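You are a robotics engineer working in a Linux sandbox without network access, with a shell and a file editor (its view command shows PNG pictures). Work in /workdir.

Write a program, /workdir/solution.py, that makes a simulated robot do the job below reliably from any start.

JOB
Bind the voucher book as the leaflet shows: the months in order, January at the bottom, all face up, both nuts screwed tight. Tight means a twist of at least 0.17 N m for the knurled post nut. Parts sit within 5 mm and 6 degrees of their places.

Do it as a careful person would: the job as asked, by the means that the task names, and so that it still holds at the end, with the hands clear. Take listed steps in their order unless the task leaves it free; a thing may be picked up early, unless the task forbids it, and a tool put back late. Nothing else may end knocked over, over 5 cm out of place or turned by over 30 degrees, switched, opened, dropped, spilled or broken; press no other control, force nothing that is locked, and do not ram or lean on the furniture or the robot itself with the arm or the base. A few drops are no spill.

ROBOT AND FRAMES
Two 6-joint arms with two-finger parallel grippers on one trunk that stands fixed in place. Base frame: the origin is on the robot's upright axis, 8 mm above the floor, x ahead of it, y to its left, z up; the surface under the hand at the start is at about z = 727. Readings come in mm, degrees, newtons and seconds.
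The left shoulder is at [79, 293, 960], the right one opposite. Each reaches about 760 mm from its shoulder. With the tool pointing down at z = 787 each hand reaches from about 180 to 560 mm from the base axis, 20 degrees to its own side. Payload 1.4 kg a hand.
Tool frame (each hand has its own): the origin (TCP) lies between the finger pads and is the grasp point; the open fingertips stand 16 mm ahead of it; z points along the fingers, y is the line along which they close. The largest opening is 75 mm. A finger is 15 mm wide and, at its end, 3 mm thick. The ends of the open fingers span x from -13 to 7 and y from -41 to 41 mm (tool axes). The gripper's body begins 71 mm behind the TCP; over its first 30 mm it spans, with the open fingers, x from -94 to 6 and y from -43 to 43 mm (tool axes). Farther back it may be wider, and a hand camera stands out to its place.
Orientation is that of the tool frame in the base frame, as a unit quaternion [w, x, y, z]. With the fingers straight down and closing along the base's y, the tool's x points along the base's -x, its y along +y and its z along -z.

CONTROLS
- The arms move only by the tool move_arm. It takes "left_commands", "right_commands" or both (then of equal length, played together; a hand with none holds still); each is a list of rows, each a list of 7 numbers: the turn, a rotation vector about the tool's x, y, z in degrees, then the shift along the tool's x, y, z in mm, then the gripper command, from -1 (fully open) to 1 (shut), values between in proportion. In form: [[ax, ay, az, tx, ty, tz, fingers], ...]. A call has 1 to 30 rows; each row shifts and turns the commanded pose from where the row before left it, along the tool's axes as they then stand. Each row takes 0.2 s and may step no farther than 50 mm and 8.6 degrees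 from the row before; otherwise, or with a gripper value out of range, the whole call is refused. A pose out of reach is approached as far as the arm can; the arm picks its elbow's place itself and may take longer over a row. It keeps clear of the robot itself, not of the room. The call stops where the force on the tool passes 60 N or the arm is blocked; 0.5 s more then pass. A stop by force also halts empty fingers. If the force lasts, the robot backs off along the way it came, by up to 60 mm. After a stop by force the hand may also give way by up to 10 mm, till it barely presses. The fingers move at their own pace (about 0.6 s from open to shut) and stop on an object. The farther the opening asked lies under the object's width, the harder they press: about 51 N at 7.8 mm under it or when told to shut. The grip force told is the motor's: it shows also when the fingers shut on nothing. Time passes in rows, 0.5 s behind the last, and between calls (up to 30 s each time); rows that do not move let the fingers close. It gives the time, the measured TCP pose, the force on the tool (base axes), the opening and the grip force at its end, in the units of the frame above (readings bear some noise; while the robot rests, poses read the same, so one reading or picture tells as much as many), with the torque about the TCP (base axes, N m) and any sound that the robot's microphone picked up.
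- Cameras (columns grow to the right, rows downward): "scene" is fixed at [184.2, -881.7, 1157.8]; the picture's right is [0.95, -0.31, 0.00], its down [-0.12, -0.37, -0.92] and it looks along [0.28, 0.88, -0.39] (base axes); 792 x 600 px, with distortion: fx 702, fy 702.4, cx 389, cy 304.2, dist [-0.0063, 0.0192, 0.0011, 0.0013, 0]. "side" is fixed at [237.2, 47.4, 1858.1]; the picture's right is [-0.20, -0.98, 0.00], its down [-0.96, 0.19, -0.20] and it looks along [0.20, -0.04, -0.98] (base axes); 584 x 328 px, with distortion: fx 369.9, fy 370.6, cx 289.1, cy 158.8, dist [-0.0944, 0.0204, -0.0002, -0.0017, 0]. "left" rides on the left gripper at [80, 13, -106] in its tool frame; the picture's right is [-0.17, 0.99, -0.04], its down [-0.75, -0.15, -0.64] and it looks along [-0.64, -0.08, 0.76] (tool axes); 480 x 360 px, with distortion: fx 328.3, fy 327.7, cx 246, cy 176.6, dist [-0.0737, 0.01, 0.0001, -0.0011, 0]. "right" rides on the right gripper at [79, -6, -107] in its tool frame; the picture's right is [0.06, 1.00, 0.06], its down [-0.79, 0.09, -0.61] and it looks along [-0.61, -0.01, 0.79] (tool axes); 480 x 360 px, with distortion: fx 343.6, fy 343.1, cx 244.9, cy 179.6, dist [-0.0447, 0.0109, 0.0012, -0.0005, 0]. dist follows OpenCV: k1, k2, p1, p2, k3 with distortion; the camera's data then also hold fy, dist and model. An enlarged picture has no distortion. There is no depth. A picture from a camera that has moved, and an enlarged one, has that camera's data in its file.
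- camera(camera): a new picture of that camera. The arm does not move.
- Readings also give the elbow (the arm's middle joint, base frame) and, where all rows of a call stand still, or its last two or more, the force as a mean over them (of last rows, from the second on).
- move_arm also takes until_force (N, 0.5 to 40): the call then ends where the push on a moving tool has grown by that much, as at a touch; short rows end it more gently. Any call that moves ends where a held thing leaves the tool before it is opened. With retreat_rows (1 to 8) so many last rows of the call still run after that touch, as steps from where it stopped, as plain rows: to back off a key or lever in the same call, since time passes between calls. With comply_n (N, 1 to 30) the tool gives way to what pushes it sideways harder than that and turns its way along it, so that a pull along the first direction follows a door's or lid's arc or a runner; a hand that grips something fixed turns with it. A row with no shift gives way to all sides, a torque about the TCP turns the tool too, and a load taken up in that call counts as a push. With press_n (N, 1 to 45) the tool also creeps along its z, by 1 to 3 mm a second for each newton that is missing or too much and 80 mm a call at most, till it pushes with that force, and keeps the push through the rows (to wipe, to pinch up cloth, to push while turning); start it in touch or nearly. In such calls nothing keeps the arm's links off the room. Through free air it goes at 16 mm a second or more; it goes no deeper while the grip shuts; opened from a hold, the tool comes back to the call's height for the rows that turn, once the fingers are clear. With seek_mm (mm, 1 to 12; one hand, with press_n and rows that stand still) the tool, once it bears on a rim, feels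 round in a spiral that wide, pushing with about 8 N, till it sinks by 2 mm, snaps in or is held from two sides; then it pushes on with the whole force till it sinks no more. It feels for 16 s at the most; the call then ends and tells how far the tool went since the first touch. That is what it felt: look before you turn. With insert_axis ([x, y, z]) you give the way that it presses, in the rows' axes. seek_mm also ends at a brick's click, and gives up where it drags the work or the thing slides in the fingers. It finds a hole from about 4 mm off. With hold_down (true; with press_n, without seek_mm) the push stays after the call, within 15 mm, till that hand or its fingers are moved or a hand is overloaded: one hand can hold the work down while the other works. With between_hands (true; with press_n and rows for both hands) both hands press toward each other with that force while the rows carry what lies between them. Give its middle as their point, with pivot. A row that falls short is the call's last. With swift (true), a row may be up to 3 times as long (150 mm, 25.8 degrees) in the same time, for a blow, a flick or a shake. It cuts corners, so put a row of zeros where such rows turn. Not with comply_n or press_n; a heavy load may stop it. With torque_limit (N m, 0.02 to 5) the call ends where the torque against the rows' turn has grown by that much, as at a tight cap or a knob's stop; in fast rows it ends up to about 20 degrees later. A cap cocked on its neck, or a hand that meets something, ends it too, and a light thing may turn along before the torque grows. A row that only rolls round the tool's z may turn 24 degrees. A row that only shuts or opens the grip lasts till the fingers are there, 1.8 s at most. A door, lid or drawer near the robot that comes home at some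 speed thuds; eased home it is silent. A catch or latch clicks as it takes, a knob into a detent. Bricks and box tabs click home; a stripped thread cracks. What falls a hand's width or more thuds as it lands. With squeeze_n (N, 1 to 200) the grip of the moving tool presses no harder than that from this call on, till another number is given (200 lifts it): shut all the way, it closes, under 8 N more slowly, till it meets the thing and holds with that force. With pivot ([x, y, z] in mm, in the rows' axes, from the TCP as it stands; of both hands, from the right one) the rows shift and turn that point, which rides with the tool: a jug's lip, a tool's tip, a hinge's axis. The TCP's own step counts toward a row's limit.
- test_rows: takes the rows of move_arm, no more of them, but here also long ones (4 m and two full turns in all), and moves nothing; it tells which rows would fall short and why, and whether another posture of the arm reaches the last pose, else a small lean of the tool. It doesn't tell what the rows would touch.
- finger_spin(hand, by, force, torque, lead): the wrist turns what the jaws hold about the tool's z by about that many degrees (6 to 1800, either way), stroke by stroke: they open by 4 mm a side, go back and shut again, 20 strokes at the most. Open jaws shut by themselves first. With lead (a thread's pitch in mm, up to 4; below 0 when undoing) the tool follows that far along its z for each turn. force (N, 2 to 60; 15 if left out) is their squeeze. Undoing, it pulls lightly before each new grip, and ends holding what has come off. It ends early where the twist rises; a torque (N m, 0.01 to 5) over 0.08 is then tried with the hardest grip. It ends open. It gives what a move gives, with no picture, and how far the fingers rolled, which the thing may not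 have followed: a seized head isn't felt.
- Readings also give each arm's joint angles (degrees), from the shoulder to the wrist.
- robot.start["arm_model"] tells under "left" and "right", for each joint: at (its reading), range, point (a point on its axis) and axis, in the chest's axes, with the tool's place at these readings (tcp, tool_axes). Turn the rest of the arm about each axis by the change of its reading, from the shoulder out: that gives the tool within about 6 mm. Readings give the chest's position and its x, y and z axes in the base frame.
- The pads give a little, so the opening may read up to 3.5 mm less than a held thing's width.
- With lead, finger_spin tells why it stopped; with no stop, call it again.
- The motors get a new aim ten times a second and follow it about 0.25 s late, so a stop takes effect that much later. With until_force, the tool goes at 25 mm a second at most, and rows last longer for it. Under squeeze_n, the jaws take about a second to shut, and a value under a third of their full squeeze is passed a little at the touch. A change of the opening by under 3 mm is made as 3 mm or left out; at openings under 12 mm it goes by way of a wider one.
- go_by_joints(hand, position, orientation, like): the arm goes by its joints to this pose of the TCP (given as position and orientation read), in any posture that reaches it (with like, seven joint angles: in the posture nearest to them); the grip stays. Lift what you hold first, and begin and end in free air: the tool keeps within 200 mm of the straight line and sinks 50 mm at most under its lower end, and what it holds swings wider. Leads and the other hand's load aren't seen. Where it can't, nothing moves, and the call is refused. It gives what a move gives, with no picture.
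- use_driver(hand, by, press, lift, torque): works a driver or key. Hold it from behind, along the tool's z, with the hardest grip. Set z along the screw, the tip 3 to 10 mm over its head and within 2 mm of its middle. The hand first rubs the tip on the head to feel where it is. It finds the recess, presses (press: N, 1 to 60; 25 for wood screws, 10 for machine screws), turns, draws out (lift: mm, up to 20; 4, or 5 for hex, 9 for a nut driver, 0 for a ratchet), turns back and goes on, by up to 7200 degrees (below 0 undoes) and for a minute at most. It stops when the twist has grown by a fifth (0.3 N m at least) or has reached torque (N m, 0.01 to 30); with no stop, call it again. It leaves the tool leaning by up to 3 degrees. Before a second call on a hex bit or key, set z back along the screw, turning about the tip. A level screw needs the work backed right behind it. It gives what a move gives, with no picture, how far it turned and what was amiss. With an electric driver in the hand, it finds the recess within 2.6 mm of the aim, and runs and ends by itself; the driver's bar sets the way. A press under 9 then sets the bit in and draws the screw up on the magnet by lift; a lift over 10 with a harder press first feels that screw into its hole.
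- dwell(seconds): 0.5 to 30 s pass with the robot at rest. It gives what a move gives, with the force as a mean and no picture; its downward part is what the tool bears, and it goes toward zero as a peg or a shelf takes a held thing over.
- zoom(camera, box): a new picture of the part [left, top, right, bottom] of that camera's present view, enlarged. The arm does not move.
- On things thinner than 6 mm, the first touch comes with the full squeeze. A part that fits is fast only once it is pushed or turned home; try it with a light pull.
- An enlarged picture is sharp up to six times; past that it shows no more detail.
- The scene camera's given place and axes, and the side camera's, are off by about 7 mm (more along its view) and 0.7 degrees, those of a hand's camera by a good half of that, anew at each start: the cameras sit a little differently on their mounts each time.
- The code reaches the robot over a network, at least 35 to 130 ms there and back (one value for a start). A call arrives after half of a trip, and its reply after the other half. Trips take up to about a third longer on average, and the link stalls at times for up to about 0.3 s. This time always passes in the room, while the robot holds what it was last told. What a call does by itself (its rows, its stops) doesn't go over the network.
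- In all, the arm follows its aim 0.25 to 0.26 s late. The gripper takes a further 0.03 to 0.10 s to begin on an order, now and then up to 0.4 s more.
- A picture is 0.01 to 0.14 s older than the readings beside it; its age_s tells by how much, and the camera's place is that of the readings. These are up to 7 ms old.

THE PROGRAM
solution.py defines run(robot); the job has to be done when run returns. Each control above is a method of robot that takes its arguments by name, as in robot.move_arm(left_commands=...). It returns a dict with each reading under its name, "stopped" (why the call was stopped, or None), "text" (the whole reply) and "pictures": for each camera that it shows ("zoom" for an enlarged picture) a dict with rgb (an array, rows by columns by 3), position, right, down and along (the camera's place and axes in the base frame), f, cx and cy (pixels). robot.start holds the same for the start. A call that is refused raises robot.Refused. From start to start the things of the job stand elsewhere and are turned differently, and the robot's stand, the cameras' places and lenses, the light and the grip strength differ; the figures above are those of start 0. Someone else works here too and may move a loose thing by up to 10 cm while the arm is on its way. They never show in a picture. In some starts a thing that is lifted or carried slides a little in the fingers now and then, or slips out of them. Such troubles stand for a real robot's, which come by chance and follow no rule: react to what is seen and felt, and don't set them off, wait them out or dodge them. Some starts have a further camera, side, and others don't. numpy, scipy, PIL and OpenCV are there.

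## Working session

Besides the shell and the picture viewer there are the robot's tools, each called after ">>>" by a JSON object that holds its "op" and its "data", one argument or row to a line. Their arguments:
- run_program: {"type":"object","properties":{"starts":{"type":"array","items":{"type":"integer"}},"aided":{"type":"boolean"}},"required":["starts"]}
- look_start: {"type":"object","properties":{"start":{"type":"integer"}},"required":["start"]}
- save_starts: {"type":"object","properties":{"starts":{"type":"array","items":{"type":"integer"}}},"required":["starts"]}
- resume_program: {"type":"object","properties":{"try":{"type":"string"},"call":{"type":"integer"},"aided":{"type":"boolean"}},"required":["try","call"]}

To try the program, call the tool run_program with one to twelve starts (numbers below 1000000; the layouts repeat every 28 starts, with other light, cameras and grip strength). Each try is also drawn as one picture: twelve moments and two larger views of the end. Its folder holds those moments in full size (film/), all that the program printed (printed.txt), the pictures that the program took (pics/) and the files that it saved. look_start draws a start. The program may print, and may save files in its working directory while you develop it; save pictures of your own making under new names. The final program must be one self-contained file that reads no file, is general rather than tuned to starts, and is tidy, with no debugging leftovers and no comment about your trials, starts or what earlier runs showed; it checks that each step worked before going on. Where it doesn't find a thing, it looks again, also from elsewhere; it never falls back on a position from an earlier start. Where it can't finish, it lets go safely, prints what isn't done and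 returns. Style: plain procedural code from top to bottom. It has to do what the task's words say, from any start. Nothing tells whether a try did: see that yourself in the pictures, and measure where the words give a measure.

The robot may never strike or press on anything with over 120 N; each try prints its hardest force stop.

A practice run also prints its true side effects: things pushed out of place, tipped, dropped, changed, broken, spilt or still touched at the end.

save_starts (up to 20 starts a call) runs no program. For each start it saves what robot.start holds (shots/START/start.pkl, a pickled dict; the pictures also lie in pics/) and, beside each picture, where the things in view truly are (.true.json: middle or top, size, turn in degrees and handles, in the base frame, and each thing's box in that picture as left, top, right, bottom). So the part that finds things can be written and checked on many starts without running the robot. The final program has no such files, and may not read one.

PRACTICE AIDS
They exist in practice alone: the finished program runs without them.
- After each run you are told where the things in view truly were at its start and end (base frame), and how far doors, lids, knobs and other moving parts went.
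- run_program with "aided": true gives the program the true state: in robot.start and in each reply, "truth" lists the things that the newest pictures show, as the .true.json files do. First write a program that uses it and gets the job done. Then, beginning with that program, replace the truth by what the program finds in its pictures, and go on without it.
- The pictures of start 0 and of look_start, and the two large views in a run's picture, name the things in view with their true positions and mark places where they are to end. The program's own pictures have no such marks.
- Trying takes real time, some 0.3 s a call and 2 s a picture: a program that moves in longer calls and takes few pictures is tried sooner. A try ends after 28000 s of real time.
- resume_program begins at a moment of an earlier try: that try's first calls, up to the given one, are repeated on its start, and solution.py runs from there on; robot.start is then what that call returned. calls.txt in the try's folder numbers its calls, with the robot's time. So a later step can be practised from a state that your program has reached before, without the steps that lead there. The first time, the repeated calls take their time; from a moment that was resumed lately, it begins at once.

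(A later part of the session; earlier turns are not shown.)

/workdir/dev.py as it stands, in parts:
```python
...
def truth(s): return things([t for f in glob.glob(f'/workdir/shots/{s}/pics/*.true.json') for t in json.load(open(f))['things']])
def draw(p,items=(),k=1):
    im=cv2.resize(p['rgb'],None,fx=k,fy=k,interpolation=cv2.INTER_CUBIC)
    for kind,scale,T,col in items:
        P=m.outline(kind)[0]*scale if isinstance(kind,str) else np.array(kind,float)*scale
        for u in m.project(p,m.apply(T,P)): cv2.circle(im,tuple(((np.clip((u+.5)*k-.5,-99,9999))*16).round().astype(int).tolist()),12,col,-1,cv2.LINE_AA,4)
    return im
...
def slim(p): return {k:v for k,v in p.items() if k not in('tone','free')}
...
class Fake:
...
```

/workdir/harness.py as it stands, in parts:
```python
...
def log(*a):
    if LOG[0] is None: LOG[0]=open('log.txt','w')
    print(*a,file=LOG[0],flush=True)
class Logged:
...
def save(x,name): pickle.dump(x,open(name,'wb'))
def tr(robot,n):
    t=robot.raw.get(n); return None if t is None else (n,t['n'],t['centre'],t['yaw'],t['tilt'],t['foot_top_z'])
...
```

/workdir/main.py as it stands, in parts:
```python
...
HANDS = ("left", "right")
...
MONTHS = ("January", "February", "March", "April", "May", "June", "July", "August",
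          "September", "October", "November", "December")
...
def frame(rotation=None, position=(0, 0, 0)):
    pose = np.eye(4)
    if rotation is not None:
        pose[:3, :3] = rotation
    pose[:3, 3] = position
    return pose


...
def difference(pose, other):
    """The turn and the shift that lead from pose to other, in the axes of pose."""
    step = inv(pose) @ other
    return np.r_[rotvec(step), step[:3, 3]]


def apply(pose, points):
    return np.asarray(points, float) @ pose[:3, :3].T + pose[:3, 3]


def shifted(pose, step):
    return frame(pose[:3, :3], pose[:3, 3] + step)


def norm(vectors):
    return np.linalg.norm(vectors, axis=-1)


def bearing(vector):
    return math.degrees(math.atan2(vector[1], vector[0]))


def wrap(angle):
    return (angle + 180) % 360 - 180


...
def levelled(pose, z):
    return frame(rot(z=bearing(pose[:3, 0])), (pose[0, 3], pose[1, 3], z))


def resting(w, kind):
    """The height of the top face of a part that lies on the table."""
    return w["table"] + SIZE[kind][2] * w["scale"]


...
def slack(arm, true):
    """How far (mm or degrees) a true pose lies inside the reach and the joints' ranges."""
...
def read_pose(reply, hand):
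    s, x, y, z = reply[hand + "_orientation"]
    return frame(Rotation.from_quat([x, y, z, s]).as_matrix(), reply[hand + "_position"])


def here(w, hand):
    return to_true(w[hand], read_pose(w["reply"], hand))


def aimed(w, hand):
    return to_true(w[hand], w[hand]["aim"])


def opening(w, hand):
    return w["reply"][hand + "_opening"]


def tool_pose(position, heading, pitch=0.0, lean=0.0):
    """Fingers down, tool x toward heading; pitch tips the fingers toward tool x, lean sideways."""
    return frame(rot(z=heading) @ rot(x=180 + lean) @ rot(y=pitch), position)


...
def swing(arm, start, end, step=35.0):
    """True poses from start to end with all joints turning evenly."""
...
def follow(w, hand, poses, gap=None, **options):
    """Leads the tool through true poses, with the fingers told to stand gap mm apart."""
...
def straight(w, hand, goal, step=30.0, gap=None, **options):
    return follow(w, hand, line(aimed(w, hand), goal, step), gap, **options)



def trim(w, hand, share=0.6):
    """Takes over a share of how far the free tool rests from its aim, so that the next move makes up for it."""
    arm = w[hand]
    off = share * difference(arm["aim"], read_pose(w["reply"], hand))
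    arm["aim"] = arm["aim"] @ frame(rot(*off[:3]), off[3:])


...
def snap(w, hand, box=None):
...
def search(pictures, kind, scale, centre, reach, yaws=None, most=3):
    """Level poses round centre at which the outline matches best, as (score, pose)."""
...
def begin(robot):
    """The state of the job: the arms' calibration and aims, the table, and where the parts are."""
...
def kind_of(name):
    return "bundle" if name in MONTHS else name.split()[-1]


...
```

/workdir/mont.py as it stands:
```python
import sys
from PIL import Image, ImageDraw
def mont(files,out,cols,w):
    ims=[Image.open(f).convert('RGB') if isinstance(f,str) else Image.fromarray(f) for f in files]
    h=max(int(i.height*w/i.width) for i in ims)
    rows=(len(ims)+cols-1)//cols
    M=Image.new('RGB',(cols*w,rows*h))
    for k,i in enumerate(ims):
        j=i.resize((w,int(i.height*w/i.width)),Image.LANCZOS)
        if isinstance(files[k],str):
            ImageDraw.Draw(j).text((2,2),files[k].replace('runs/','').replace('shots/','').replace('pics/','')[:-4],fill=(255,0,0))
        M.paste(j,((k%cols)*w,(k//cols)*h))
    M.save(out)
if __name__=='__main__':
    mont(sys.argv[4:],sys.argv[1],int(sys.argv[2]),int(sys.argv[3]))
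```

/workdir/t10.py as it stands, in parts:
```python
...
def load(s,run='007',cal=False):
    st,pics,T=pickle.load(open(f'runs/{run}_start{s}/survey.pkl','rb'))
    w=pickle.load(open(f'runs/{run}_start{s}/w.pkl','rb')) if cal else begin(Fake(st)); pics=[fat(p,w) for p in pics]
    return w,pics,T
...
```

View /workdir/v/a.jpg

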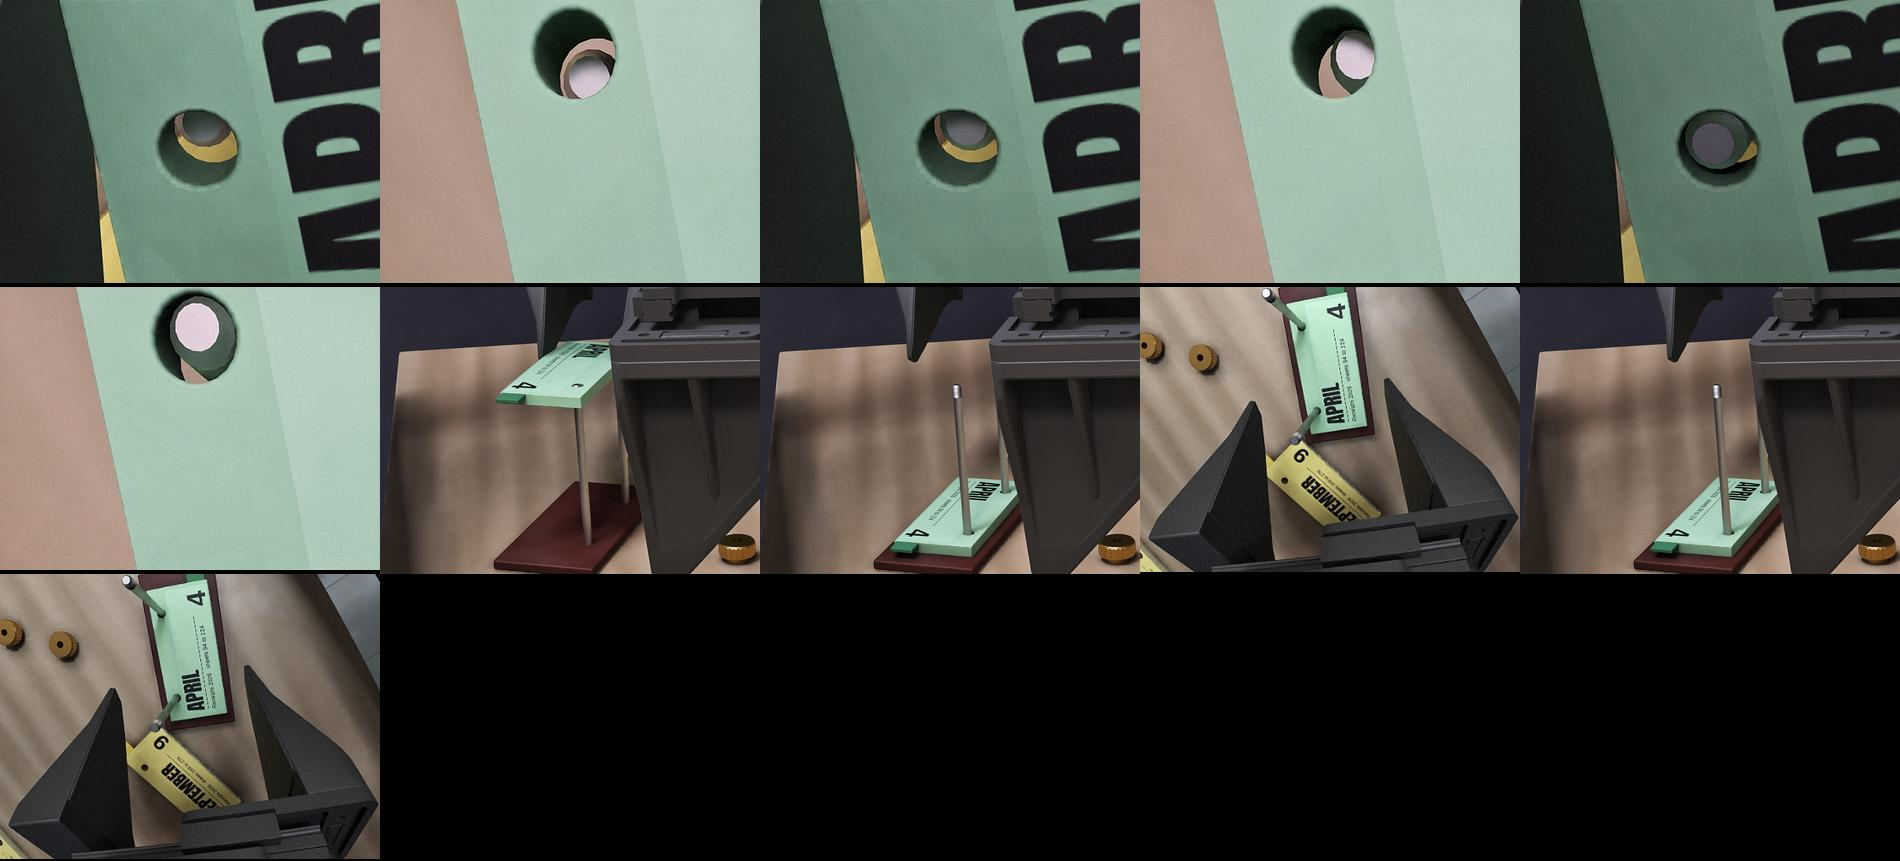

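```bash
cd /workdir; cat > drag_test.py <<'E'
import sys; sys.path.insert(0,'/workdir')
from harness import *
from m import *
def run(robot):
    w=pickle.load(open('/workdir/runs/009_start0/ck123.pkl','rb'));h='left';a=w[h];R=w['robot']=Logged(robot,112);w['reply']=robot.start;sc=w['scale'];shots=[];keep=[]
    parts=pickle.load(open('/workdir/runs/007_start0/w.pkl','rb'))['parts']
    a['aim']=read_pose(robot.start,h);a['gap']=70
    def go(P,gap=None): follow(w,h,swing(a,aimed(w,h),P),gap);trim(w,h)
    def pic(n): p=snap(w,h);keep.append(slim(p));shots.append(p['rgb']);log(tr(R,n));return p
    for n,at,pull,deep in (('February',(0,-12,0),(-70,0,0),7),('cover',(0,0,0),(-120,0,0),7),('bar',(0,0,0),(-95,0,0),7)):
        straight(w,h,shifted(aimed(w,h),120*UP));B=parts[n];k=kind_of(n)
        def poses(B):
            pt=apply(B,at);az=bearing(pt-a['base'])
            for lean in range(10,56,5):
                P=tool_pose(pt,az-90,0,lean)@frame(None,(-1,0,-16))
                if slack(a,shifted(P,-deep*UP))>15: break
            log('lean',lean,slack(a,P));return P
        P=poses(B);go(shifted(P,120*UP),0);go(shifted(P,60*UP));p=pic(n)
        B=search([p],k,sc,B[:3,3],30,np.arange(-12,13,3)+bearing(B[:3,0]))[0][1];r=fit([p],k,sc,B,1,3);B=r['pose'];log('fit',r['score'],B[:3,3],parts[n][:3,3])
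        P=poses(B);go(shifted(P,12*UP))
        for z in (4,0,-4,-deep): straight(w,h,shifted(P,z*UP),5);log(z,(here(w,h)-P)[:3,3])
        pic(n);straight(w,h,shifted(aimed(w,h),np.array(pull)),10);log((here(w,h)-P)[:3,3]);pic(n)
        straight(w,h,shifted(aimed(w,h),60*UP));pic(n)
    mont(shots,'/workdir/v/a.jpg',4,380);save(keep,'keep.pkl')
E
cp drag_test.py solution.py
```

```text
(no output)
```

>>> {"op": "resume_program", "data": {
  "try": "009_start0",
  "call": 112,
  "aided": true
}}

```text
start 0: the program ran to its end; ended at 205 s after 42 calls; force stops 0; side effects: none; picture: runs/018_start0/film.png
truly, at the start (base frame, mm): voucher book back middle [532.0, 39.0, 789.0], turned -81.0 degrees; january receipt bundle middle [549.0, -152.0, 731.0], turned -89.0 degrees; february receipt bundle middle [784.0, 309.0, 731.0], turned -117.0 degrees; march receipt bundle middle [374.0, -357.0, 731.0], turned -118.0 degrees; april receipt bundle middle [525.0, 247.0, 731.0], turned -89.0 degrees; may receipt bundle middle [635.0, -344.0, 731.0], turned -99.0 degrees; june receipt bundle middle [460.0, 419.0, 731.0], turned -87.0 degrees; july receipt bundle middle [333.0, -126.0, 731.0], turned -65.0 degrees; august receipt bundle middle [661.0, 198.0, 731.0], turned -92.0 degrees; september receipt bundle middle [392.0, 225.0, 731.0], turned -82.0 degrees; october receipt bundle middle [515.0, -381.0, 731.0], turned -122.0 degrees; november receipt bundle middle [652.0, 400.0, 731.0], turned -86.0 degrees; december receipt bundle middle [656.0, -147.0, 731.0], turned -88.0 degrees; voucher book cover middle [644.0, 3.0, 741.0], turned 98.0 degrees; clamp bar middle [711.0, 19.0, 743.0], turned -85.0 degrees; knurled post nut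 middle [400.0, 37.0, 734.0], turned -120.0 degrees
truly, at the end (base frame, mm): voucher book back middle [305.0, 120.0, 789.0], turned -119.0 degrees; january receipt bundle middle [549.0, -152.0, 731.0], turned -89.0 degrees; february receipt bundle middle [772.0, 309.0, 731.0], turned -116.0 degrees; march receipt bundle middle [374.0, -357.0, 731.0], turned -118.0 degrees; april receipt bundle middle [525.0, 247.0, 731.0], turned -89.0 degrees; may receipt bundle middle [635.0, -344.0, 731.0], turned -99.0 degrees; june receipt bundle middle [460.0, 419.0, 731.0], turned -87.0 degrees; july receipt bundle middle [333.0, -126.0, 731.0], turned -65.0 degrees; august receipt bundle middle [661.0, 198.0, 731.0], turned -92.0 degrees; september receipt bundle middle [392.0, 225.0, 731.0], turned -82.0 degrees; october receipt bundle middle [515.0, -381.0, 731.0], turned -122.0 degrees; november receipt bundle middle [636.0, 403.0, 731.0], turned -119.0 degrees; december receipt bundle middle [656.0, -147.0, 731.0], turned -88.0 degrees; voucher book cover middle [582.0, 7.0, 729.0], turned 99.0 degrees; clamp bar middle [705.0, 21.0, 743.0], turned -82.0 degrees; knurled post nut middle [400.0, 37.0, 734.0], turned -120.0 degrees
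```

```bash
cd /workdir; ./L | cut -c1-120
```

```text
 #113 t=163.9 l n=4 p=[524.3, 275.1, 860.9] F=[0.1, -0.1, -1.7]  gap=70.0 grip=0.1 
lean 50 28.128099618971362
 #114 t=166.7 l n=10 p=[754.2, 317.3, 873.9] F=[4.0, 0.4, -0.2]  gap=0.0 grip=39.3 
 #115 t=167.8 l n=2 p=[756.2, 318.8, 816.8] F=[-5.1, 0.1, 1.6]  gap=0.0 grip=39.2 
('February', 116, [777.0, 309.0, 731.0], -116.0, 0, [727.0, 735.0])
fit 0.9934999697676329 [758.54 335.46 727.86] [765.22 334.27 727.19]
lean 45 22.09507702699625
 #117 t=169.1 l n=2 p=[752.8, 320.5, 773.8] F=[-7.2, -1.5, 1.9]  gap=0.0 grip=39.5 
 #118 t=170.2 l n=2 p=[749.3, 319.8, 762.5] F=[2.4, 0.7, 0.0]  gap=0.0 grip=38.6 
4 [-1.24 -0.75 3.35]
 #119 t=171.1 l n=1 p=[751.4, 319.5, 761.1] F=[-7.2, -0.6, 2.8]  gap=0.0 grip=39.2 
0 [ 0.96 -0.97 1.82]
 #120 t=171.9 l n=1 p=[754.8, 319.9, 760.8] F=[-3.6, 0.0, 2.7]  gap=0.0 grip=39.6 
-4 [ 4.51 -0.45 1.32]
 #121 t=172.8 l n=1 p=[756.9, 320.5, 760.6] F=[-4.8, -0.3, 3.4]  gap=0.0 grip=39.2 
-7 [6.73 0.21 0.96]
('February', 122, [778.0, 309.0, 731.0], -117.0, 0, [727.0, 735.0])
 #123 t=175.0 l n=7 p=[684.6, 322.2, 751.5] F=[4.7, 0.2, -1.9]  gap=0.0 grip=39.7 
[-67.04 -0.61 -5.47]
('February', 124, [772.0, 309.0, 731.0], -116.0, 0, [727.0, 735.0])
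 #125 t=176.2 l n=2 p=[678.6, 321.3, 806.6] F=[3.1, -0.4, -2.8]  gap=0.0 grip=39.3 
('February', 126, [772.0, 309.0, 731.0], -116.0, 0, [727.0, 735.0])
 #127 t=177.9 l n=4 p=[679.1, 323.6, 927.6] F=[-0.3, 0.6, -1.2]  gap=0.0 grip=39.1 
lean 30 23.338122018383785
 #128 t=180.7 l n=10 p=[633.4, 6.2, 890.5] F=[-7.2, 3.1, -1.1]  gap=0.0 grip=39.1 
 #129 t=181.8 l n=2 p=[629.0, 5.8, 831.8] F=[-5.1, 1.4, 0.5]  gap=0.0 grip=39.2 
('cover', 130, [644.0, 3.0, 741.0], 98.0, 0, [739.0, 743.0])
fit 0.8781657143244668 [639.02 24.7 739.13] [635.2 25.11 741.24]
lean 30 19.73423056066008
 #131 t=183.0 l n=2 p=[634.6, 5.2, 779.1] F=[-6.4, 2.1, 1.7]  gap=0.0 grip=38.9 
 #132 t=184.1 l n=2 p=[637.5, 3.9, 772.7] F=[-4.3, 1.8, 2.3]  gap=0.0 grip=39.6 
4 [ 0.44 -1.03 3.18]
 #133 t=185.0 l n=1 p=[637.8, 3.9, 770.3] F=[-4.9, 1.9, 0.7]  gap=0.0 grip=39.3 
0 [ 0.71 -1.01 0.78]
 #134 t=185.9 l n=1 p=[639.4, 3.5, 769.2] F=[-5.5, 2.8, 2.4]  gap=0.0 grip=39.0 
-4 [ 2.34 -1.38 -0.44]
 #135 t=186.7 l n=1 p=[640.9, 2.2, 769.2] F=[-4.7, 0.9, 3.6]  gap=0.0 grip=39.2 
-7 [ 3.94 -2.66 -0.56]
('cover', 136, [647.0, 1.0, 741.0], 98.0, 0, [739.0, 743.0])
 #137 t=189.9 l n=12 p=[519.3, 6.5, 755.9] F=[3.3, -1.1, -2.5]  gap=0.0 grip=39.6 
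[-118.79 0.32 -10.46]
('cover', 138, [582.0, 7.0, 729.0], 99.0, 0, [727.0, 731.0])
 #139 t=191.2 l n=2 p=[519.4, 7.2, 814.4] F=[0.8, -0.7, -3.0]  gap=0.0 grip=39.2 
('cover', 140, [582.0, 7.0, 729.0], 99.0, 0, [727.0, 731.0])
 #141 t=192.8 l n=4 p=[517.6, 5.6, 939.0] F=[-1.8, 1.8, -1.1]  gap=0.0 grip=39.3 
lean 45 19.6299203643091
 #142 t=195.0 l n=8 p=[696.8, 24.0, 896.2] F=[-6.9, 1.6, -0.6]  gap=0.0 grip=39.1 
 #143 t=196.1 l n=2 p=[696.3, 22.7, 835.0] F=[-3.3, 0.3, 0.9]  gap=0.0 grip=39.6 
('bar', 144, [711.0, 19.0, 743.0], -85.0, 0, [739.0, 747.0])
fit 0.9573921897194603 [707.69 43.58 742.31] [702.99 42.46 743.17]
lean 45 15.632189325318393
 #145 t=197.3 l n=2 p=[701.2, 24.3, 785.9] F=[-7.4, 1.6, 2.6]  gap=0.0 grip=38.8 
 #146 t=198.4 l n=2 p=[701.4, 23.7, 779.0] F=[0.5, -0.4, 0.7]  gap=0.0 grip=39.4 
4 [-0.02 -0.55 5.16]
 #147 t=199.2 l n=1 p=[701.5, 23.4, 775.3] F=[-4.1, 1.6, 1.0]  gap=0.0 grip=39.3 
0 [ 0.06 -0.84 1.44]
 #148 t=200.0 l n=1 p=[703.7, 22.7, 774.6] F=[-6.6, 1.9, 2.6]  gap=0.0 grip=38.9 
-4 [ 2.4 -1.52 0.58]
 #149 t=200.9 l n=1 p=[706.0, 21.6, 774.7] F=[-4.1, 2.5, 3.2]  gap=0.0 grip=39.2 
-7 [ 4.89 -2.61 0.52]
('bar', 150, [711.0, 19.0, 743.0], -85.0, 0, [739.0, 747.0])
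 #151 t=203.7 l n=10 p=[606.4, 24.2, 758.9] F=[4.1, -0.7, -2.0]  gap=0.0 grip=39.1 
[-96.4 -1.4 -11.97]
('bar', 152, [705.0, 21.0, 743.0], -82.0, 0, [739.0, 747.0])
 #153 t=205.0 l n=2 p=[608.7, 25.7, 818.9] F=[0.1, -1.0, -2.1]  gap=0.0 grip=39.1 
('bar', 154, [705.0, 21.0, 743.0], -82.0, 0, [739.0, 747.0])
```

View /workdir/v/a.jpg

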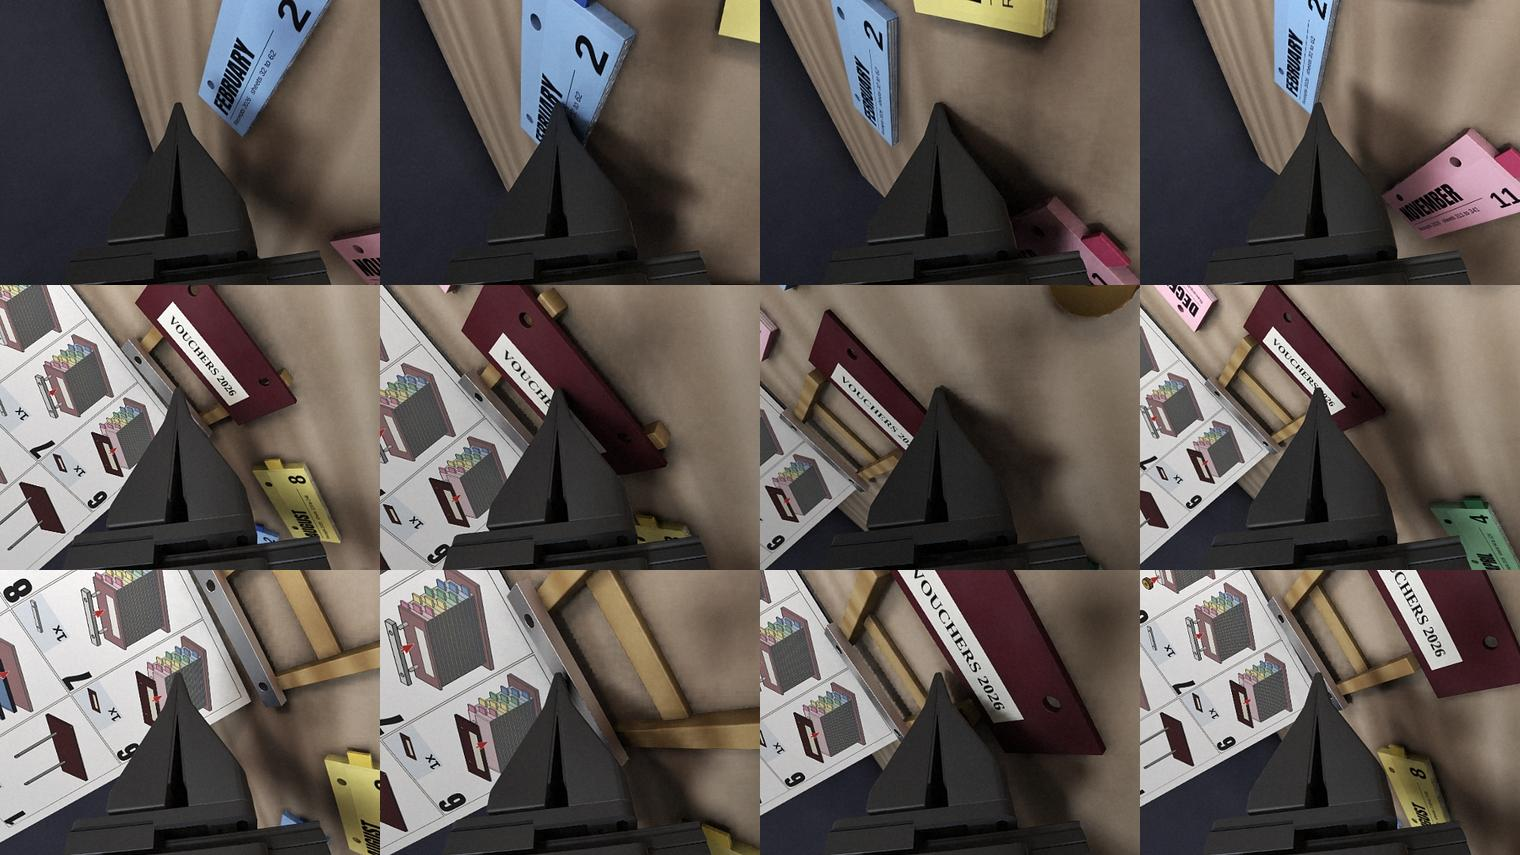

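```bash
cd /workdir; python - <<'E'
s=open('drag_test.py').read()
old=s[s.index("        for z in (4,0"):s.index("        straight(w,h,shifted(aimed(w,h),60*UP))")]
new='''        straight(w,h,shifted(P,1*UP),5);log((here(w,h)-P)[:3,3])
        down=P[:3,:3].T@-UP;o=dict(press_n=5,insert_axis=down.tolist())
        follow(w,h,[aimed(w,h)]*8,**o);log((here(w,h)-P)[:3,3],[l for l in w['reply']['text'].split('\\n') if not l.startswith(('left_','right_','chest'))]);pic(n)
        straight(w,h,shifted(aimed(w,h),np.array(pull)),6,**o);log((here(w,h)-P)[:3,3]);pic(n)
'''
s=s.replace(old,new).replace("60*UP));pic(n)\n","60*UP));pic(n);log('off',difference(a['aim'],read_pose(w['reply'],h)));trim(w,h,1)\n")
open('solution.py','w').write(s)
E
```

```text
(no output)
```

>>> {"op": "resume_program", "data": {
  "try": "009_start0",
  "call": 112,
  "aided": true
}}

```text
start 0: the program ran to its end; ended at 209 s after 36 calls; force stops 0; side effects: the hand isn't clear of book bar; picture: runs/019_start0/film.png
truly, at the start (base frame, mm): voucher book back middle [532.0, 39.0, 789.0], turned -81.0 degrees; january receipt bundle middle [549.0, -152.0, 731.0], turned -89.0 degrees; february receipt bundle middle [784.0, 309.0, 731.0], turned -117.0 degrees; march receipt bundle middle [374.0, -357.0, 731.0], turned -118.0 degrees; april receipt bundle middle [525.0, 247.0, 731.0], turned -89.0 degrees; may receipt bundle middle [635.0, -344.0, 731.0], turned -99.0 degrees; june receipt bundle middle [460.0, 419.0, 731.0], turned -87.0 degrees; july receipt bundle middle [333.0, -126.0, 731.0], turned -65.0 degrees; august receipt bundle middle [661.0, 198.0, 731.0], turned -92.0 degrees; september receipt bundle middle [392.0, 225.0, 731.0], turned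 -82.0 degrees; october receipt bundle middle [515.0, -381.0, 731.0], turned -122.0 degrees; november receipt bundle middle [652.0, 400.0, 731.0], turned -86.0 degrees; december receipt bundle middle [656.0, -147.0, 731.0], turned -88.0 degrees; voucher book cover middle [644.0, 3.0, 741.0], turned 98.0 degrees; clamp bar middle [711.0, 19.0, 743.0], turned -85.0 degrees; knurled post nut middle [400.0, 37.0, 734.0], turned -120.0 degrees
truly, at the end (base frame, mm): voucher book back middle [305.0, 120.0, 789.0], turned -119.0 degrees; january receipt bundle middle [549.0, -152.0, 731.0], turned -89.0 degrees; february receipt bundle middle [776.0, 309.0, 731.0], turned -116.0 degrees; march receipt bundle middle [374.0, -357.0, 731.0], turned -118.0 degrees; april receipt bundle middle [525.0, 247.0, 731.0], turned -89.0 degrees; may receipt bundle middle [635.0, -344.0, 731.0], turned -99.0 degrees; june receipt bundle middle [460.0, 419.0, 731.0], turned -87.0 degrees; july receipt bundle middle [333.0, -126.0, 731.0], turned -65.0 degrees; august receipt bundle middle [661.0, 198.0, 731.0], turned -92.0 degrees; september receipt bundle middle [392.0, 225.0, 731.0], turned -82.0 degrees; october receipt bundle middle [515.0, -381.0, 731.0], turned -122.0 degrees; november receipt bundle middle [636.0, 403.0, 731.0], turned -119.0 degrees; december receipt bundle middle [656.0, -147.0, 731.0], turned -88.0 degrees; voucher book cover middle [516.0, -3.0, 729.0], turned 102.0 degrees; clamp bar middle [643.0, 23.0, 743.0], turned -82.0 degrees; knurled post nut middle [400.0, 37.0, 734.0], turned -120.0 degrees
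```

```bash
cd /workdir; ./L | sed 's/.insert_axis.: [^]]*]//' | cut -c1-200; cat runs/019*/printed.txt | tail -5
```

```text
 #113 t=163.9 l n=4 p=[524.3, 275.1, 860.9] F=[0.1, -0.1, -1.7]  gap=70.0 grip=0.1 
lean 50 28.128099618971362
 #114 t=166.7 l n=10 p=[754.2, 317.3, 873.9] F=[4.0, 0.4, -0.2]  gap=0.0 grip=39.3 
 #115 t=167.8 l n=2 p=[755.9, 318.5, 816.7] F=[-7.3, -0.1, 2.2]  gap=0.0 grip=39.2 
('February', 116, [777.0, 309.0, 731.0], -116.0, 0, [727.0, 735.0])
fit 0.9935402060454747 [758.17 334.97 727.82] [765.22 334.27 727.19]
lean 45 22.48405896744663
 #117 t=169.1 l n=2 p=[753.1, 320.6, 774.1] F=[-6.9, -1.4, 1.7]  gap=0.0 grip=39.5 
 #118 t=170.4 l n=3 p=[749.5, 320.5, 760.9] F=[-6.2, -0.4, 3.5]  gap=0.0 grip=38.6 
[-0.67 0.43 1.74]
 #119 t=172.7 l n=8 {'press_n': 5, } p=[757.3, 320.8, 760.3] F=[-5.38, -0.49, 4.7]  gap=0.0 grip=39.1 
[7.54 1.01 0.63] ['clock: 172.7', "left joints allow a turn about the tool's z of: [200.0, -30.0]"]
('February', 120, [778.0, 309.0, 731.0], -117.0, 0, [727.0, 735.0])
 #121 t=176.0 l n=12 {'press_n': 5, } p=[703.9, 321.9, 748.0] F=[8.6, -0.1, 2.2]  gap=0.0 grip=39.4 
[-46.22 0.31 -10.12]
('February', 122, [776.0, 309.0, 731.0], -116.0, 0, [727.0, 735.0])
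 #123 t=177.3 l n=2 p=[683.3, 322.7, 778.5] F=[3.2, 0.1, -2.2]  gap=0.0 grip=38.8 
('February', 124, [776.0, 309.0, 731.0], -116.0, 0, [727.0, 735.0])
off [ 0.21 0.26 -0.39 -0.4 28.31 27.76]
 #125 t=179.0 l n=4 p=[680.9, 319.9, 897.2] F=[0.5, -0.2, -1.7]  gap=0.0 grip=39.4 
lean 30 23.338122018383785
 #126 t=181.9 l n=11 p=[634.4, 4.5, 894.9] F=[-3.8, 0.4, 0.6]  gap=0.0 grip=40.0 
 #127 t=183.0 l n=2 p=[628.9, 5.3, 827.2] F=[5.6, -3.3, -0.8]  gap=0.0 grip=39.4 
('cover', 128, [644.0, 3.0, 741.0], 98.0, 0, [739.0, 743.0])
fit 0.8027238988164646 [639.67 25.07 739.95] [635.2 25.11 741.24]
lean 30 19.302186786486004
 #129 t=184.5 l n=2 p=[635.9, 4.3, 785.0] F=[2.1, -1.2, -0.4]  gap=0.0 grip=39.3 
 #130 t=185.7 l n=3 p=[638.1, 6.7, 770.6] F=[-3.6, 1.4, 0.3]  gap=0.0 grip=39.3 
[0.22 1.38 0.28]
 #131 t=188.0 l n=8 {'press_n': 5, } p=[645.3, 1.4, 768.1] F=[-3.14, 1.11, 4.18]  gap=0.0 grip=38.8 
[ 7.82 -3.81 -2.86] ['clock: 188.0', "left joints allow a turn about the tool's z of: [30.0, -30.0]"]
('cover', 132, [652.0, -3.0, 741.0], 98.0, 0, [739.0, 743.0])
 #133 t=192.8 l n=20 {'press_n': 5, } p=[541.1, -4.8, 753.4] F=[2.2, 0.0, 6.2]  gap=0.0 grip=39.9 
[-96.64 -11.14 -15.41]
('cover', 134, [562.0, -7.0, 729.0], 99.0, 0, [727.0, 731.0])
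 #135 t=194.0 l n=2 p=[522.1, 7.6, 788.4] F=[3.7, -1.0, -2.1]  gap=0.0 grip=39.2 
('cover', 136, [550.0, 0.0, 729.0], 99.0, 0, [727.0, 731.0])
off [ 0.25 0.22 0.08 -3.29 19.77 35.34]
 #137 t=195.7 l n=4 p=[517.9, 6.9, 908.4] F=[-1.0, 0.3, -2.1]  gap=0.0 grip=39.8 
lean 45 19.6299203643091
 #138 t=197.5 l n=6 p=[694.2, 21.3, 899.3] F=[-7.5, 2.7, 0.5]  gap=0.0 grip=39.8 
 #139 t=198.5 l n=2 p=[692.9, 21.9, 835.8] F=[-0.6, -0.4, 0.8]  gap=0.0 grip=39.2 
('bar', 140, [721.0, 20.0, 743.0], -85.0, 0, [739.0, 747.0])
fit 0.9009426183867872 [717.22 44.53 741.59] [702.99 42.46 743.17]
lean 50 20.453192771112413
 #141 t=200.1 l n=2 p=[707.1, 25.4, 785.0] F=[4.1, -1.7, -1.2]  gap=0.0 grip=39.8 
 #142 t=201.3 l n=3 p=[709.2, 26.3, 774.8] F=[-5.3, 1.2, 2.3]  gap=0.0 grip=38.9 
[-0.44 0.77 2.02]
 #143 t=203.7 l n=8 {'press_n': 5, } p=[716.5, 23.0, 772.6] F=[-3.57, 1.22, 4.05]  gap=0.0 grip=39.2 
[ 7.52 -2.49 -0.74] ['clock: 203.7', "left joints allow a turn about the tool's z of: [200.0, -30.0]"]
('bar', 144, [725.0, 18.0, 743.0], -85.0, 0, [739.0, 747.0])
 #145 t=207.8 l n=16 {'press_n': 5, } p=[640.6, 18.2, 765.6] F=[3.1, 0.2, 6.9]  gap=0.0 grip=39.6 
[-68.03 -8.78 -5.89]
('bar', 146, [661.0, 18.0, 743.0], -84.0, 0, [739.0, 747.0])
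 #147 t=209.0 l n=2 p=[618.2, 25.7, 786.6] F=[2.8, -1.2, -1.9]  gap=0.0 grip=39.2 
('bar', 148, [643.0, 23.0, 743.0], -82.0, 0, [739.0, 747.0])
off [ 0.41 0.36 -0.33 -0.1 34.28 28.92]
```

```bash
cd /workdir; cat > t18.py <<'E'
from dev import *
from m import *
for s in range(20):
    T=truth(s);st=pickle.load(open(f'shots/{s}/start.pkl','rb'));w=begin(Fake(st));out=[]
    for n in MONTHS+('cover','bar','back'):
        if n not in T: out.append(n[:3]+'?');continue
        h=min(HANDS,key=lambda h:norm((T[n][:3,3]-w[h]['base'])[:2]));v=T[n][:3,3]-w[h]['base'];d=norm(v[:2]);rel=wrap(2*(bearing(T[n][:3,0])-bearing(v)+90))/2
        if d>530 or n=='back': out.append((round(d),f"{n[:3]}{h[0] if n[0]>'Z' else ''} {d:.0f}/{rel:.0f}"))
    print(s,round(T.get('scale',0),2),' '.join(o if isinstance(o,str) else o[1] for o in out))
E
python t18.py
```

```text
0 1.0 Feb 727/-28 May 577/-5 Aug 609/7 Nov 601/-6 Dec 617/-13 covl 655/35 barl 709/28 bacl 539/38
1 0.95 Feb 668/7 May 622/1 Aug 576/5 Nov 533/-22 Dec 591/2 covl 599/18 barl 657/14 bacl 515/27
2 0.99 Feb 619/-8 May 605/-33 Aug 600/11 Dec 601/-33 covl 626/1 barl 691/16 bacl 508/27
3 0.97 Jan 574/-6 May 691/16 Dec 655/27 barl 578/1 bacl 430/22
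4 0.93 Jan 538/-20 Feb 660/-31 May 609/-2 Aug 548/8 Dec 627/-4 covl 574/18 barl 601/24 bacl 461/27
5 0.98 Jan 564/45 Feb 536/-17 May 692/14 Oct 577/-23 Dec 649/42 covl 555/26 barl 606/30 bacl 420/19
6 1.04 Feb 741/-34 Aug 620/5 Nov 610/-3 Dec 563/-9 covr 645/-43 barr 695/-42 bacr 520/-31
7 0.98 Jan 549/-17 Feb 658/11 May 620/30 Aug 562/7 Dec 657/-13 covl 605/19 barl 685/28 bacl 534/35
8 1.05 Feb 680/18 May 577/29 Aug 597/-5 Dec 601/-22 covl 598/25 barl 657/19 bacl 502/37
9 0.97 Jan 576/-21 Feb 635/-19 May 690/18 Aug 601/0 Oct 557/17 Dec 671/-13 covl 593/48 barl 632/37 bacl 488/43
10 1.0 Feb 638/-32 May 638/-6 Aug 583/1 Dec 634/1 covl 589/22 barl 652/6 bacl 495/26
11 1.0 Feb 596/-7 May 626/2 Aug 574/1 Dec 616/-1 covl 614/14 barl 671/11 bacl 504/31
12 1.08 Feb 666/7 May 634/2 Aug 611/-5 Dec 587/-16 covl 625/37 barl 677/35 bacl 530/27
13 1.03 Feb 628/-1 May 606/-20 Aug 610/8 Dec 597/-27 covl 629/7 barl 696/16 bacl 512/22
14 0.95 Jan 572/-19 Feb 647/-4 May 655/-15 Aug 567/0 Oct 552/5 Dec 649/-11 covl 567/28 barl 634/21 bacl 502/28
15 1.0 Jan 576/42 Feb 574/-15 May 717/-8 Oct 563/-5 Dec 636/34 covl 539/17 barl 600/15 bacl 437/18
16 0.97 Feb 737/0 Apr 551/-5 Aug 648/5 Dec 562/-30 covr 602/-35 barr 663/-25 bacr 501/-29
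17 1.06 Feb 680/-13 May 546/-3 Aug 624/26 Nov 538/-9 Dec 549/-22 covr 581/-42 barr 634/-38 bacr 500/-49
18 1.05 Feb 643/-32 Aug 599/10 Dec 612/-8 covl 622/26 barl 679/35 bacl 532/32
19 0.96 Feb 722/-1 Aug 666/-14 Nov 535/-36 covr 585/-45 barr 639/-37 bacr 482/-38
```

```bash
cd /workdir; cat > drag_test.py <<'E'
import sys; sys.path.insert(0,'/workdir')
from harness import *
from m import *
def run(robot):
    w=pickle.load(open('/workdir/runs/009_start0/ck123.pkl','rb'));h='left';a=w[h];R=w['robot']=Logged(robot,112);w['reply']=robot.start;sc=w['scale'];shots=[];keep=[]
    parts=pickle.load(open('/workdir/runs/007_start0/w.pkl','rb'))['parts']
    a['aim']=read_pose(robot.start,h);a['gap']=70
    def go(P,gap=None): follow(w,h,swing(a,aimed(w,h),P),gap);trim(w,h)
    def pic(n): p=snap(w,h);keep.append(slim(p));log('T',tr(R,n)[2:4],(here(w,h)-P)[:3,3],w['reply']['left_wrist_force']);return p
    straight(w,h,shifted(aimed(w,h),120*UP))
    for n,at,lean,pitch,deep,step,pull in (('February',15,50,0,4,3,28),('February',15,50,0,14,3,28),('February',15,50,0,14,0.5,28),('February',15,50,0,14,28,28),('February',15,45,20,10,3,28),('February',15,45,-20,10,3,28),('February',38,54,0,7,5,60),('April',15,0,0,3,3,28),('April',15,20,0,6,3,28),('April',15,0,-20,4,3,28)):
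        B=parts[n];k=kind_of(n);log('TEST',n,at,lean,pitch,deep,step)
        def poses(B):
            pt=apply(B,(0,at,0));return tool_pose(pt,bearing(pt-a['base'])-90,pitch,lean)@frame(None,(-1 if pitch==0 else 4.5 if pitch>0 else -7,-3*(lean>0),-16))
        P=poses(B)
        if slack(a,P)<0: log('TEST slack',slack(a,P));continue
        go(shifted(P,60*UP),0);p=pic(n)
        B=search([p],k,sc,B[:3,3],50,np.arange(-21,22,3)+bearing(B[:3,0]))[0][1];r=fit([p],k,sc,B,1,3);B=parts[n]=r['pose']
        P=poses(B);go(shifted(P,12*UP));straight(w,h,shifted(P,-deep*UP),5);shots.append(pic(n)['rgb'])
        straight(w,h,shifted(aimed(w,h),-pull*B[:3,1]),step);pic(n)
        straight(w,h,shifted(aimed(w,h),60*UP));pic(n)
    mont(shots,'/workdir/v/a.jpg',4,380);save(keep,'keep.pkl')
E
cp drag_test.py solution.py
```

```text
(no output)
```

>>> {"op": "resume_program", "data": {
  "try": "009_start0",
  "call": 112,
  "aided": true
}}

```text
start 0: the program ran to its end; ended at 200 s after 37 calls; force stops 0; side effects: none; picture: runs/020_start0/film.png
truly, at the start (base frame, mm): voucher book back middle [532.0, 39.0, 789.0], turned -81.0 degrees; january receipt bundle middle [549.0, -152.0, 731.0], turned -89.0 degrees; february receipt bundle middle [784.0, 309.0, 731.0], turned -117.0 degrees; march receipt bundle middle [374.0, -357.0, 731.0], turned -118.0 degrees; april receipt bundle middle [525.0, 247.0, 731.0], turned -89.0 degrees; may receipt bundle middle [635.0, -344.0, 731.0], turned -99.0 degrees; june receipt bundle middle [460.0, 419.0, 731.0], turned -87.0 degrees; july receipt bundle middle [333.0, -126.0, 731.0], turned -65.0 degrees; august receipt bundle middle [661.0, 198.0, 731.0], turned -92.0 degrees; september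 receipt bundle middle [392.0, 225.0, 731.0], turned -82.0 degrees; october receipt bundle middle [515.0, -381.0, 731.0], turned -122.0 degrees; november receipt bundle middle [652.0, 400.0, 731.0], turned -86.0 degrees; december receipt bundle middle [656.0, -147.0, 731.0], turned -88.0 degrees; voucher book cover middle [644.0, 3.0, 741.0], turned 98.0 degrees; clamp bar middle [711.0, 19.0, 743.0], turned -85.0 degrees; knurled post nut middle [400.0, 37.0, 734.0], turned -120.0 degrees
truly, at the end (base frame, mm): voucher book back middle [305.0, 120.0, 789.0], turned -119.0 degrees; january receipt bundle middle [549.0, -152.0, 731.0], turned -89.0 degrees; february receipt bundle middle [775.0, 312.0, 731.0], turned -116.0 degrees; march receipt bundle middle [374.0, -357.0, 731.0], turned -118.0 degrees; april receipt bundle middle [498.0, 245.0, 731.0], turned -86.0 degrees; may receipt bundle middle [635.0, -344.0, 731.0], turned -99.0 degrees; june receipt bundle middle [460.0, 419.0, 731.0], turned -87.0 degrees; july receipt bundle middle [333.0, -126.0, 731.0], turned -65.0 degrees; august receipt bundle middle [661.0, 198.0, 731.0], turned -92.0 degrees; september receipt bundle middle [392.0, 225.0, 731.0], turned -82.0 degrees; october receipt bundle middle [515.0, -381.0, 731.0], turned -122.0 degrees; november receipt bundle middle [636.0, 403.0, 731.0], turned -119.0 degrees; december receipt bundle middle [656.0, -147.0, 731.0], turned -88.0 degrees; voucher book cover middle [644.0, 3.0, 741.0], turned 98.0 degrees; clamp bar middle [711.0, 19.0, 743.0], turned -85.0 degrees; knurled post nut middle [400.0, 37.0, 734.0], turned -120.0 degrees
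```

```bash
cd /workdir; ./L | grep '^T'
```

```text
TEST February 15 50 0 4 3
T ([777.0, 309.0, 731.0], -116.0) [ 0.09 -0.9 55.46] [-7.5, -1.0, 1.6]
T ([778.0, 309.0, 731.0], -116.0) [ 2.47 -0.37 1.53] [-2.4, -1.1, 2.1]
T ([775.0, 312.0, 731.0], -116.0) [-23.69 10.91 -2.9 ] [4.5, -0.7, -0.4]
T ([775.0, 312.0, 731.0], -116.0) [-25.11 11.84 53.8 ] [6.8, 0.9, -3.0]
TEST February 15 50 0 14 3
TEST slack -4.936329966112469
TEST February 15 50 0 14 0.5
TEST slack -4.936329966112469
TEST February 15 50 0 14 28
TEST slack -4.936329966112469
TEST February 15 45 20 10 3
TEST slack -43.24646613822358
TEST February 15 45 -20 10 3
TEST slack -7.5167656758306975
TEST February 38 54 0 7 5
TEST slack -12.380054670322465
TEST April 15 0 0 3 3
T ([525.0, 247.0, 731.0], -89.0) [ 0.66 -0.58 57.93] [5.7, 0.2, -0.6]
T ([525.0, 247.0, 731.0], -89.0) [-0.31 -1.43 -1. ] [-1.0, -0.2, 1.0]
T ([514.0, 246.0, 731.0], -88.0) [-24.76 -2.71 -1.19] [5.8, -0.5, 0.6]
T ([514.0, 246.0, 731.0], -88.0) [-27.14 -1.24 56.52] [-0.3, 0.2, -1.6]
TEST April 15 20 0 6 3
T ([514.0, 246.0, 731.0], -88.0) [ 0.12 0.46 57.31] [2.0, -0.4, -1.0]
T ([516.0, 246.0, 731.0], -88.0) [ 0.68 -1.14 -3.86] [-1.8, 2.0, 6.2]
T ([502.0, 245.0, 731.0], -86.0) [-19.63 -3.66 -2.4 ] [3.2, 0.2, 1.6]
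T ([502.0, 245.0, 731.0], -86.0) [-28.69 -4.01 53.27] [1.2, -0.5, -2.2]
TEST April 15 0 -20 4 3
T ([502.0, 245.0, 731.0], -86.0) [ 0.55 -2.26 62.09] [-4.2, 0.9, -0.2]
T ([502.0, 245.0, 731.0], -86.0) [-0.89 -0.17 -1.52] [-4.3, 0.1, 5.5]
T ([499.0, 245.0, 731.0], -86.0) [-8.07 -1.4 -1.33] [4.0, 0.5, 5.8]
T ([498.0, 245.0, 731.0], -86.0) [-27.1 -0.67 53.18] [1.7, 0.1, -2.2]
```

```bash
cd /workdir; cat > cover_test.py <<'E'
import sys; sys.path.insert(0,'/workdir')
from harness import *
from m import *
def run(robot):
    w=pickle.load(open('/workdir/runs/009_start0/ck123.pkl','rb'));h='left';a=w[h];R=w['robot']=Logged(robot,112);w['reply']=robot.start;sc=w['scale'];shots=[];keep=[]
    parts=pickle.load(open('/workdir/runs/007_start0/w.pkl','rb'))['parts']
    a['aim']=read_pose(robot.start,h);a['gap']=70
    def go(P,gap=None): follow(w,h,swing(a,aimed(w,h),P),gap);trim(w,h)
    def pic(n): p=snap(w,h);keep.append(slim(p));log('T',n,tr(R,n)[2:],w['reply']['left_wrist_force'],opening(w,h),w['reply']['left_finger_force']);return p
    def see(n,B):
        p=pic(n);k=kind_of(n)
        B=search([p],k,sc,B[:3,3],50,np.arange(-30,31,3)+bearing(B[:3,0]))[0][1];r=fit([p],k,sc,B,1,3);log('Tfit',r['score'],r['pose'][:3,3]);shots.append(draw(p,[(k,sc,r['pose'],(255,0,0))]));return r['pose']
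    def tip(pt):
        for lean in range(0,56,5):
            P=tool_pose(pt,bearing(pt-a['base'])-90,0,lean)@frame(None,(-1,-3,-16))
            if slack(a,P)>12: break
        return P
    try:
      for n,off,pull in (('cover',43,190),('bar',24,200)):
        straight(w,h,shifted(aimed(w,h),120*UP));B=parts[n];k=kind_of(n);d=B[:3,1]*np.sign(B[0,1]);d[2]=0
        go(shifted(tip(B[:3,3]),120*UP),0);go(shifted(tip(B[:3,3]-20*d),60*UP),0);B=see(n,B)
        p0=B[:3,3]+off*d-SIZE[k][2]*UP;go(shifted(tip(p0),20*UP));go(tip(p0));shots.append(pic(n)['rgb'])
        s0=30 if n=='cover' else 85
        follow(w,h,[tip(p0-t*d-UP*np.clip(t-s0,0,12)) for t in range(8,pull,8)]);shots.append(pic(n)['rgb'])
        straight(w,h,shifted(aimed(w,h),60*UP));B=levelled(shifted(B,-(pull-20)*d),resting(w,k))
        G=tool_pose((0,0,16-SIZE[k][2]),0 if B[1,0]>0 else 180)
        if n=='bar': G=tool_pose((0,0,8),180,-15)
        log('Tslack',slack(a,shifted(B@G,50*UP)))
        go(shifted(B@G,50*UP),72 if n=='cover' else 34);B=see(n,B);P=B@G;go(shifted(P,12*UP));straight(w,h,shifted(P,-3*UP),6)
        follow(w,h,[aimed(w,h)]*3,0,squeeze_n=7);straight(w,h,shifted(P,30*UP))
        for f in (7,15,30):
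            follow(w,h,[aimed(w,h)]*8,0,squeeze_n=f);p=pic(n);r=fit([p],k,sc,p['tool']@inv(G),3,3);log('Theld',f,r['score'],difference(p['tool']@inv(G),r['pose']))
            if f!=15: shots.append(draw(p,[(k,sc,r['pose'],(255,0,0))]))
        if n=='cover': straight(w,h,shifted(P,(-20,-90,30)));straight(w,h,shifted(P,(-20,-90,10)));follow(w,h,[aimed(w,h)]*2,72)
    finally: mont(shots,'/workdir/v/a.jpg',4,380);save(keep,'keep.pkl')
E
cp cover_test.py solution.py
```

```text
(no output)
```

>>> {"op": "resume_program", "data": {
  "try": "009_start0",
  "call": 112,
  "aided": true
}}

```text
start 0: the program ran to its end; ended at 243 s after 47 calls; force stops 1, the hardest at 60 N; side effects: book bar is still touched; picture: runs/021_start0/film.png
truly, at the start (base frame, mm): voucher book back middle [532.0, 39.0, 789.0], turned -81.0 degrees; january receipt bundle middle [549.0, -152.0, 731.0], turned -89.0 degrees; february receipt bundle middle [784.0, 309.0, 731.0], turned -117.0 degrees; march receipt bundle middle [374.0, -357.0, 731.0], turned -118.0 degrees; april receipt bundle middle [525.0, 247.0, 731.0], turned -89.0 degrees; may receipt bundle middle [635.0, -344.0, 731.0], turned -99.0 degrees; june receipt bundle middle [460.0, 419.0, 731.0], turned -87.0 degrees; july receipt bundle middle [333.0, -126.0, 731.0], turned -65.0 degrees; august receipt bundle middle [661.0, 198.0, 731.0], turned -92.0 degrees; september receipt bundle middle [392.0, 225.0, 731.0], turned -82.0 degrees; october receipt bundle middle [515.0, -381.0, 731.0], turned -122.0 degrees; november receipt bundle middle [652.0, 400.0, 731.0], turned -86.0 degrees; december receipt bundle middle [656.0, -147.0, 731.0], turned -88.0 degrees; voucher book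 cover middle [644.0, 3.0, 741.0], turned 98.0 degrees; clamp bar middle [711.0, 19.0, 743.0], turned -85.0 degrees; knurled post nut middle [400.0, 37.0, 734.0], turned -120.0 degrees
truly, at the end (base frame, mm): voucher book back middle [305.0, 120.0, 789.0], turned -119.0 degrees; january receipt bundle middle [549.0, -152.0, 731.0], turned -89.0 degrees; february receipt bundle middle [777.0, 309.0, 731.0], turned -116.0 degrees; march receipt bundle middle [374.0, -357.0, 731.0], turned -118.0 degrees; april receipt bundle middle [525.0, 247.0, 731.0], turned -89.0 degrees; may receipt bundle middle [635.0, -344.0, 731.0], turned -99.0 degrees; june receipt bundle middle [460.0, 419.0, 731.0], turned -87.0 degrees; july receipt bundle middle [333.0, -126.0, 731.0], turned -65.0 degrees; august receipt bundle middle [661.0, 198.0, 731.0], turned -92.0 degrees; september receipt bundle middle [392.0, 225.0, 731.0], turned -82.0 degrees; october receipt bundle middle [515.0, -381.0, 731.0], turned -122.0 degrees; november receipt bundle middle [636.0, 403.0, 731.0], turned -119.0 degrees; december receipt bundle middle [656.0, -147.0, 731.0], turned -88.0 degrees; voucher book cover middle [468.0, -17.0, 729.0], turned 96.0 degrees; clamp bar middle [520.0, -2.0, 743.0], turned -97.0 degrees; knurled post nut middle [400.0, 37.0, 734.0], turned -120.0 degrees
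```

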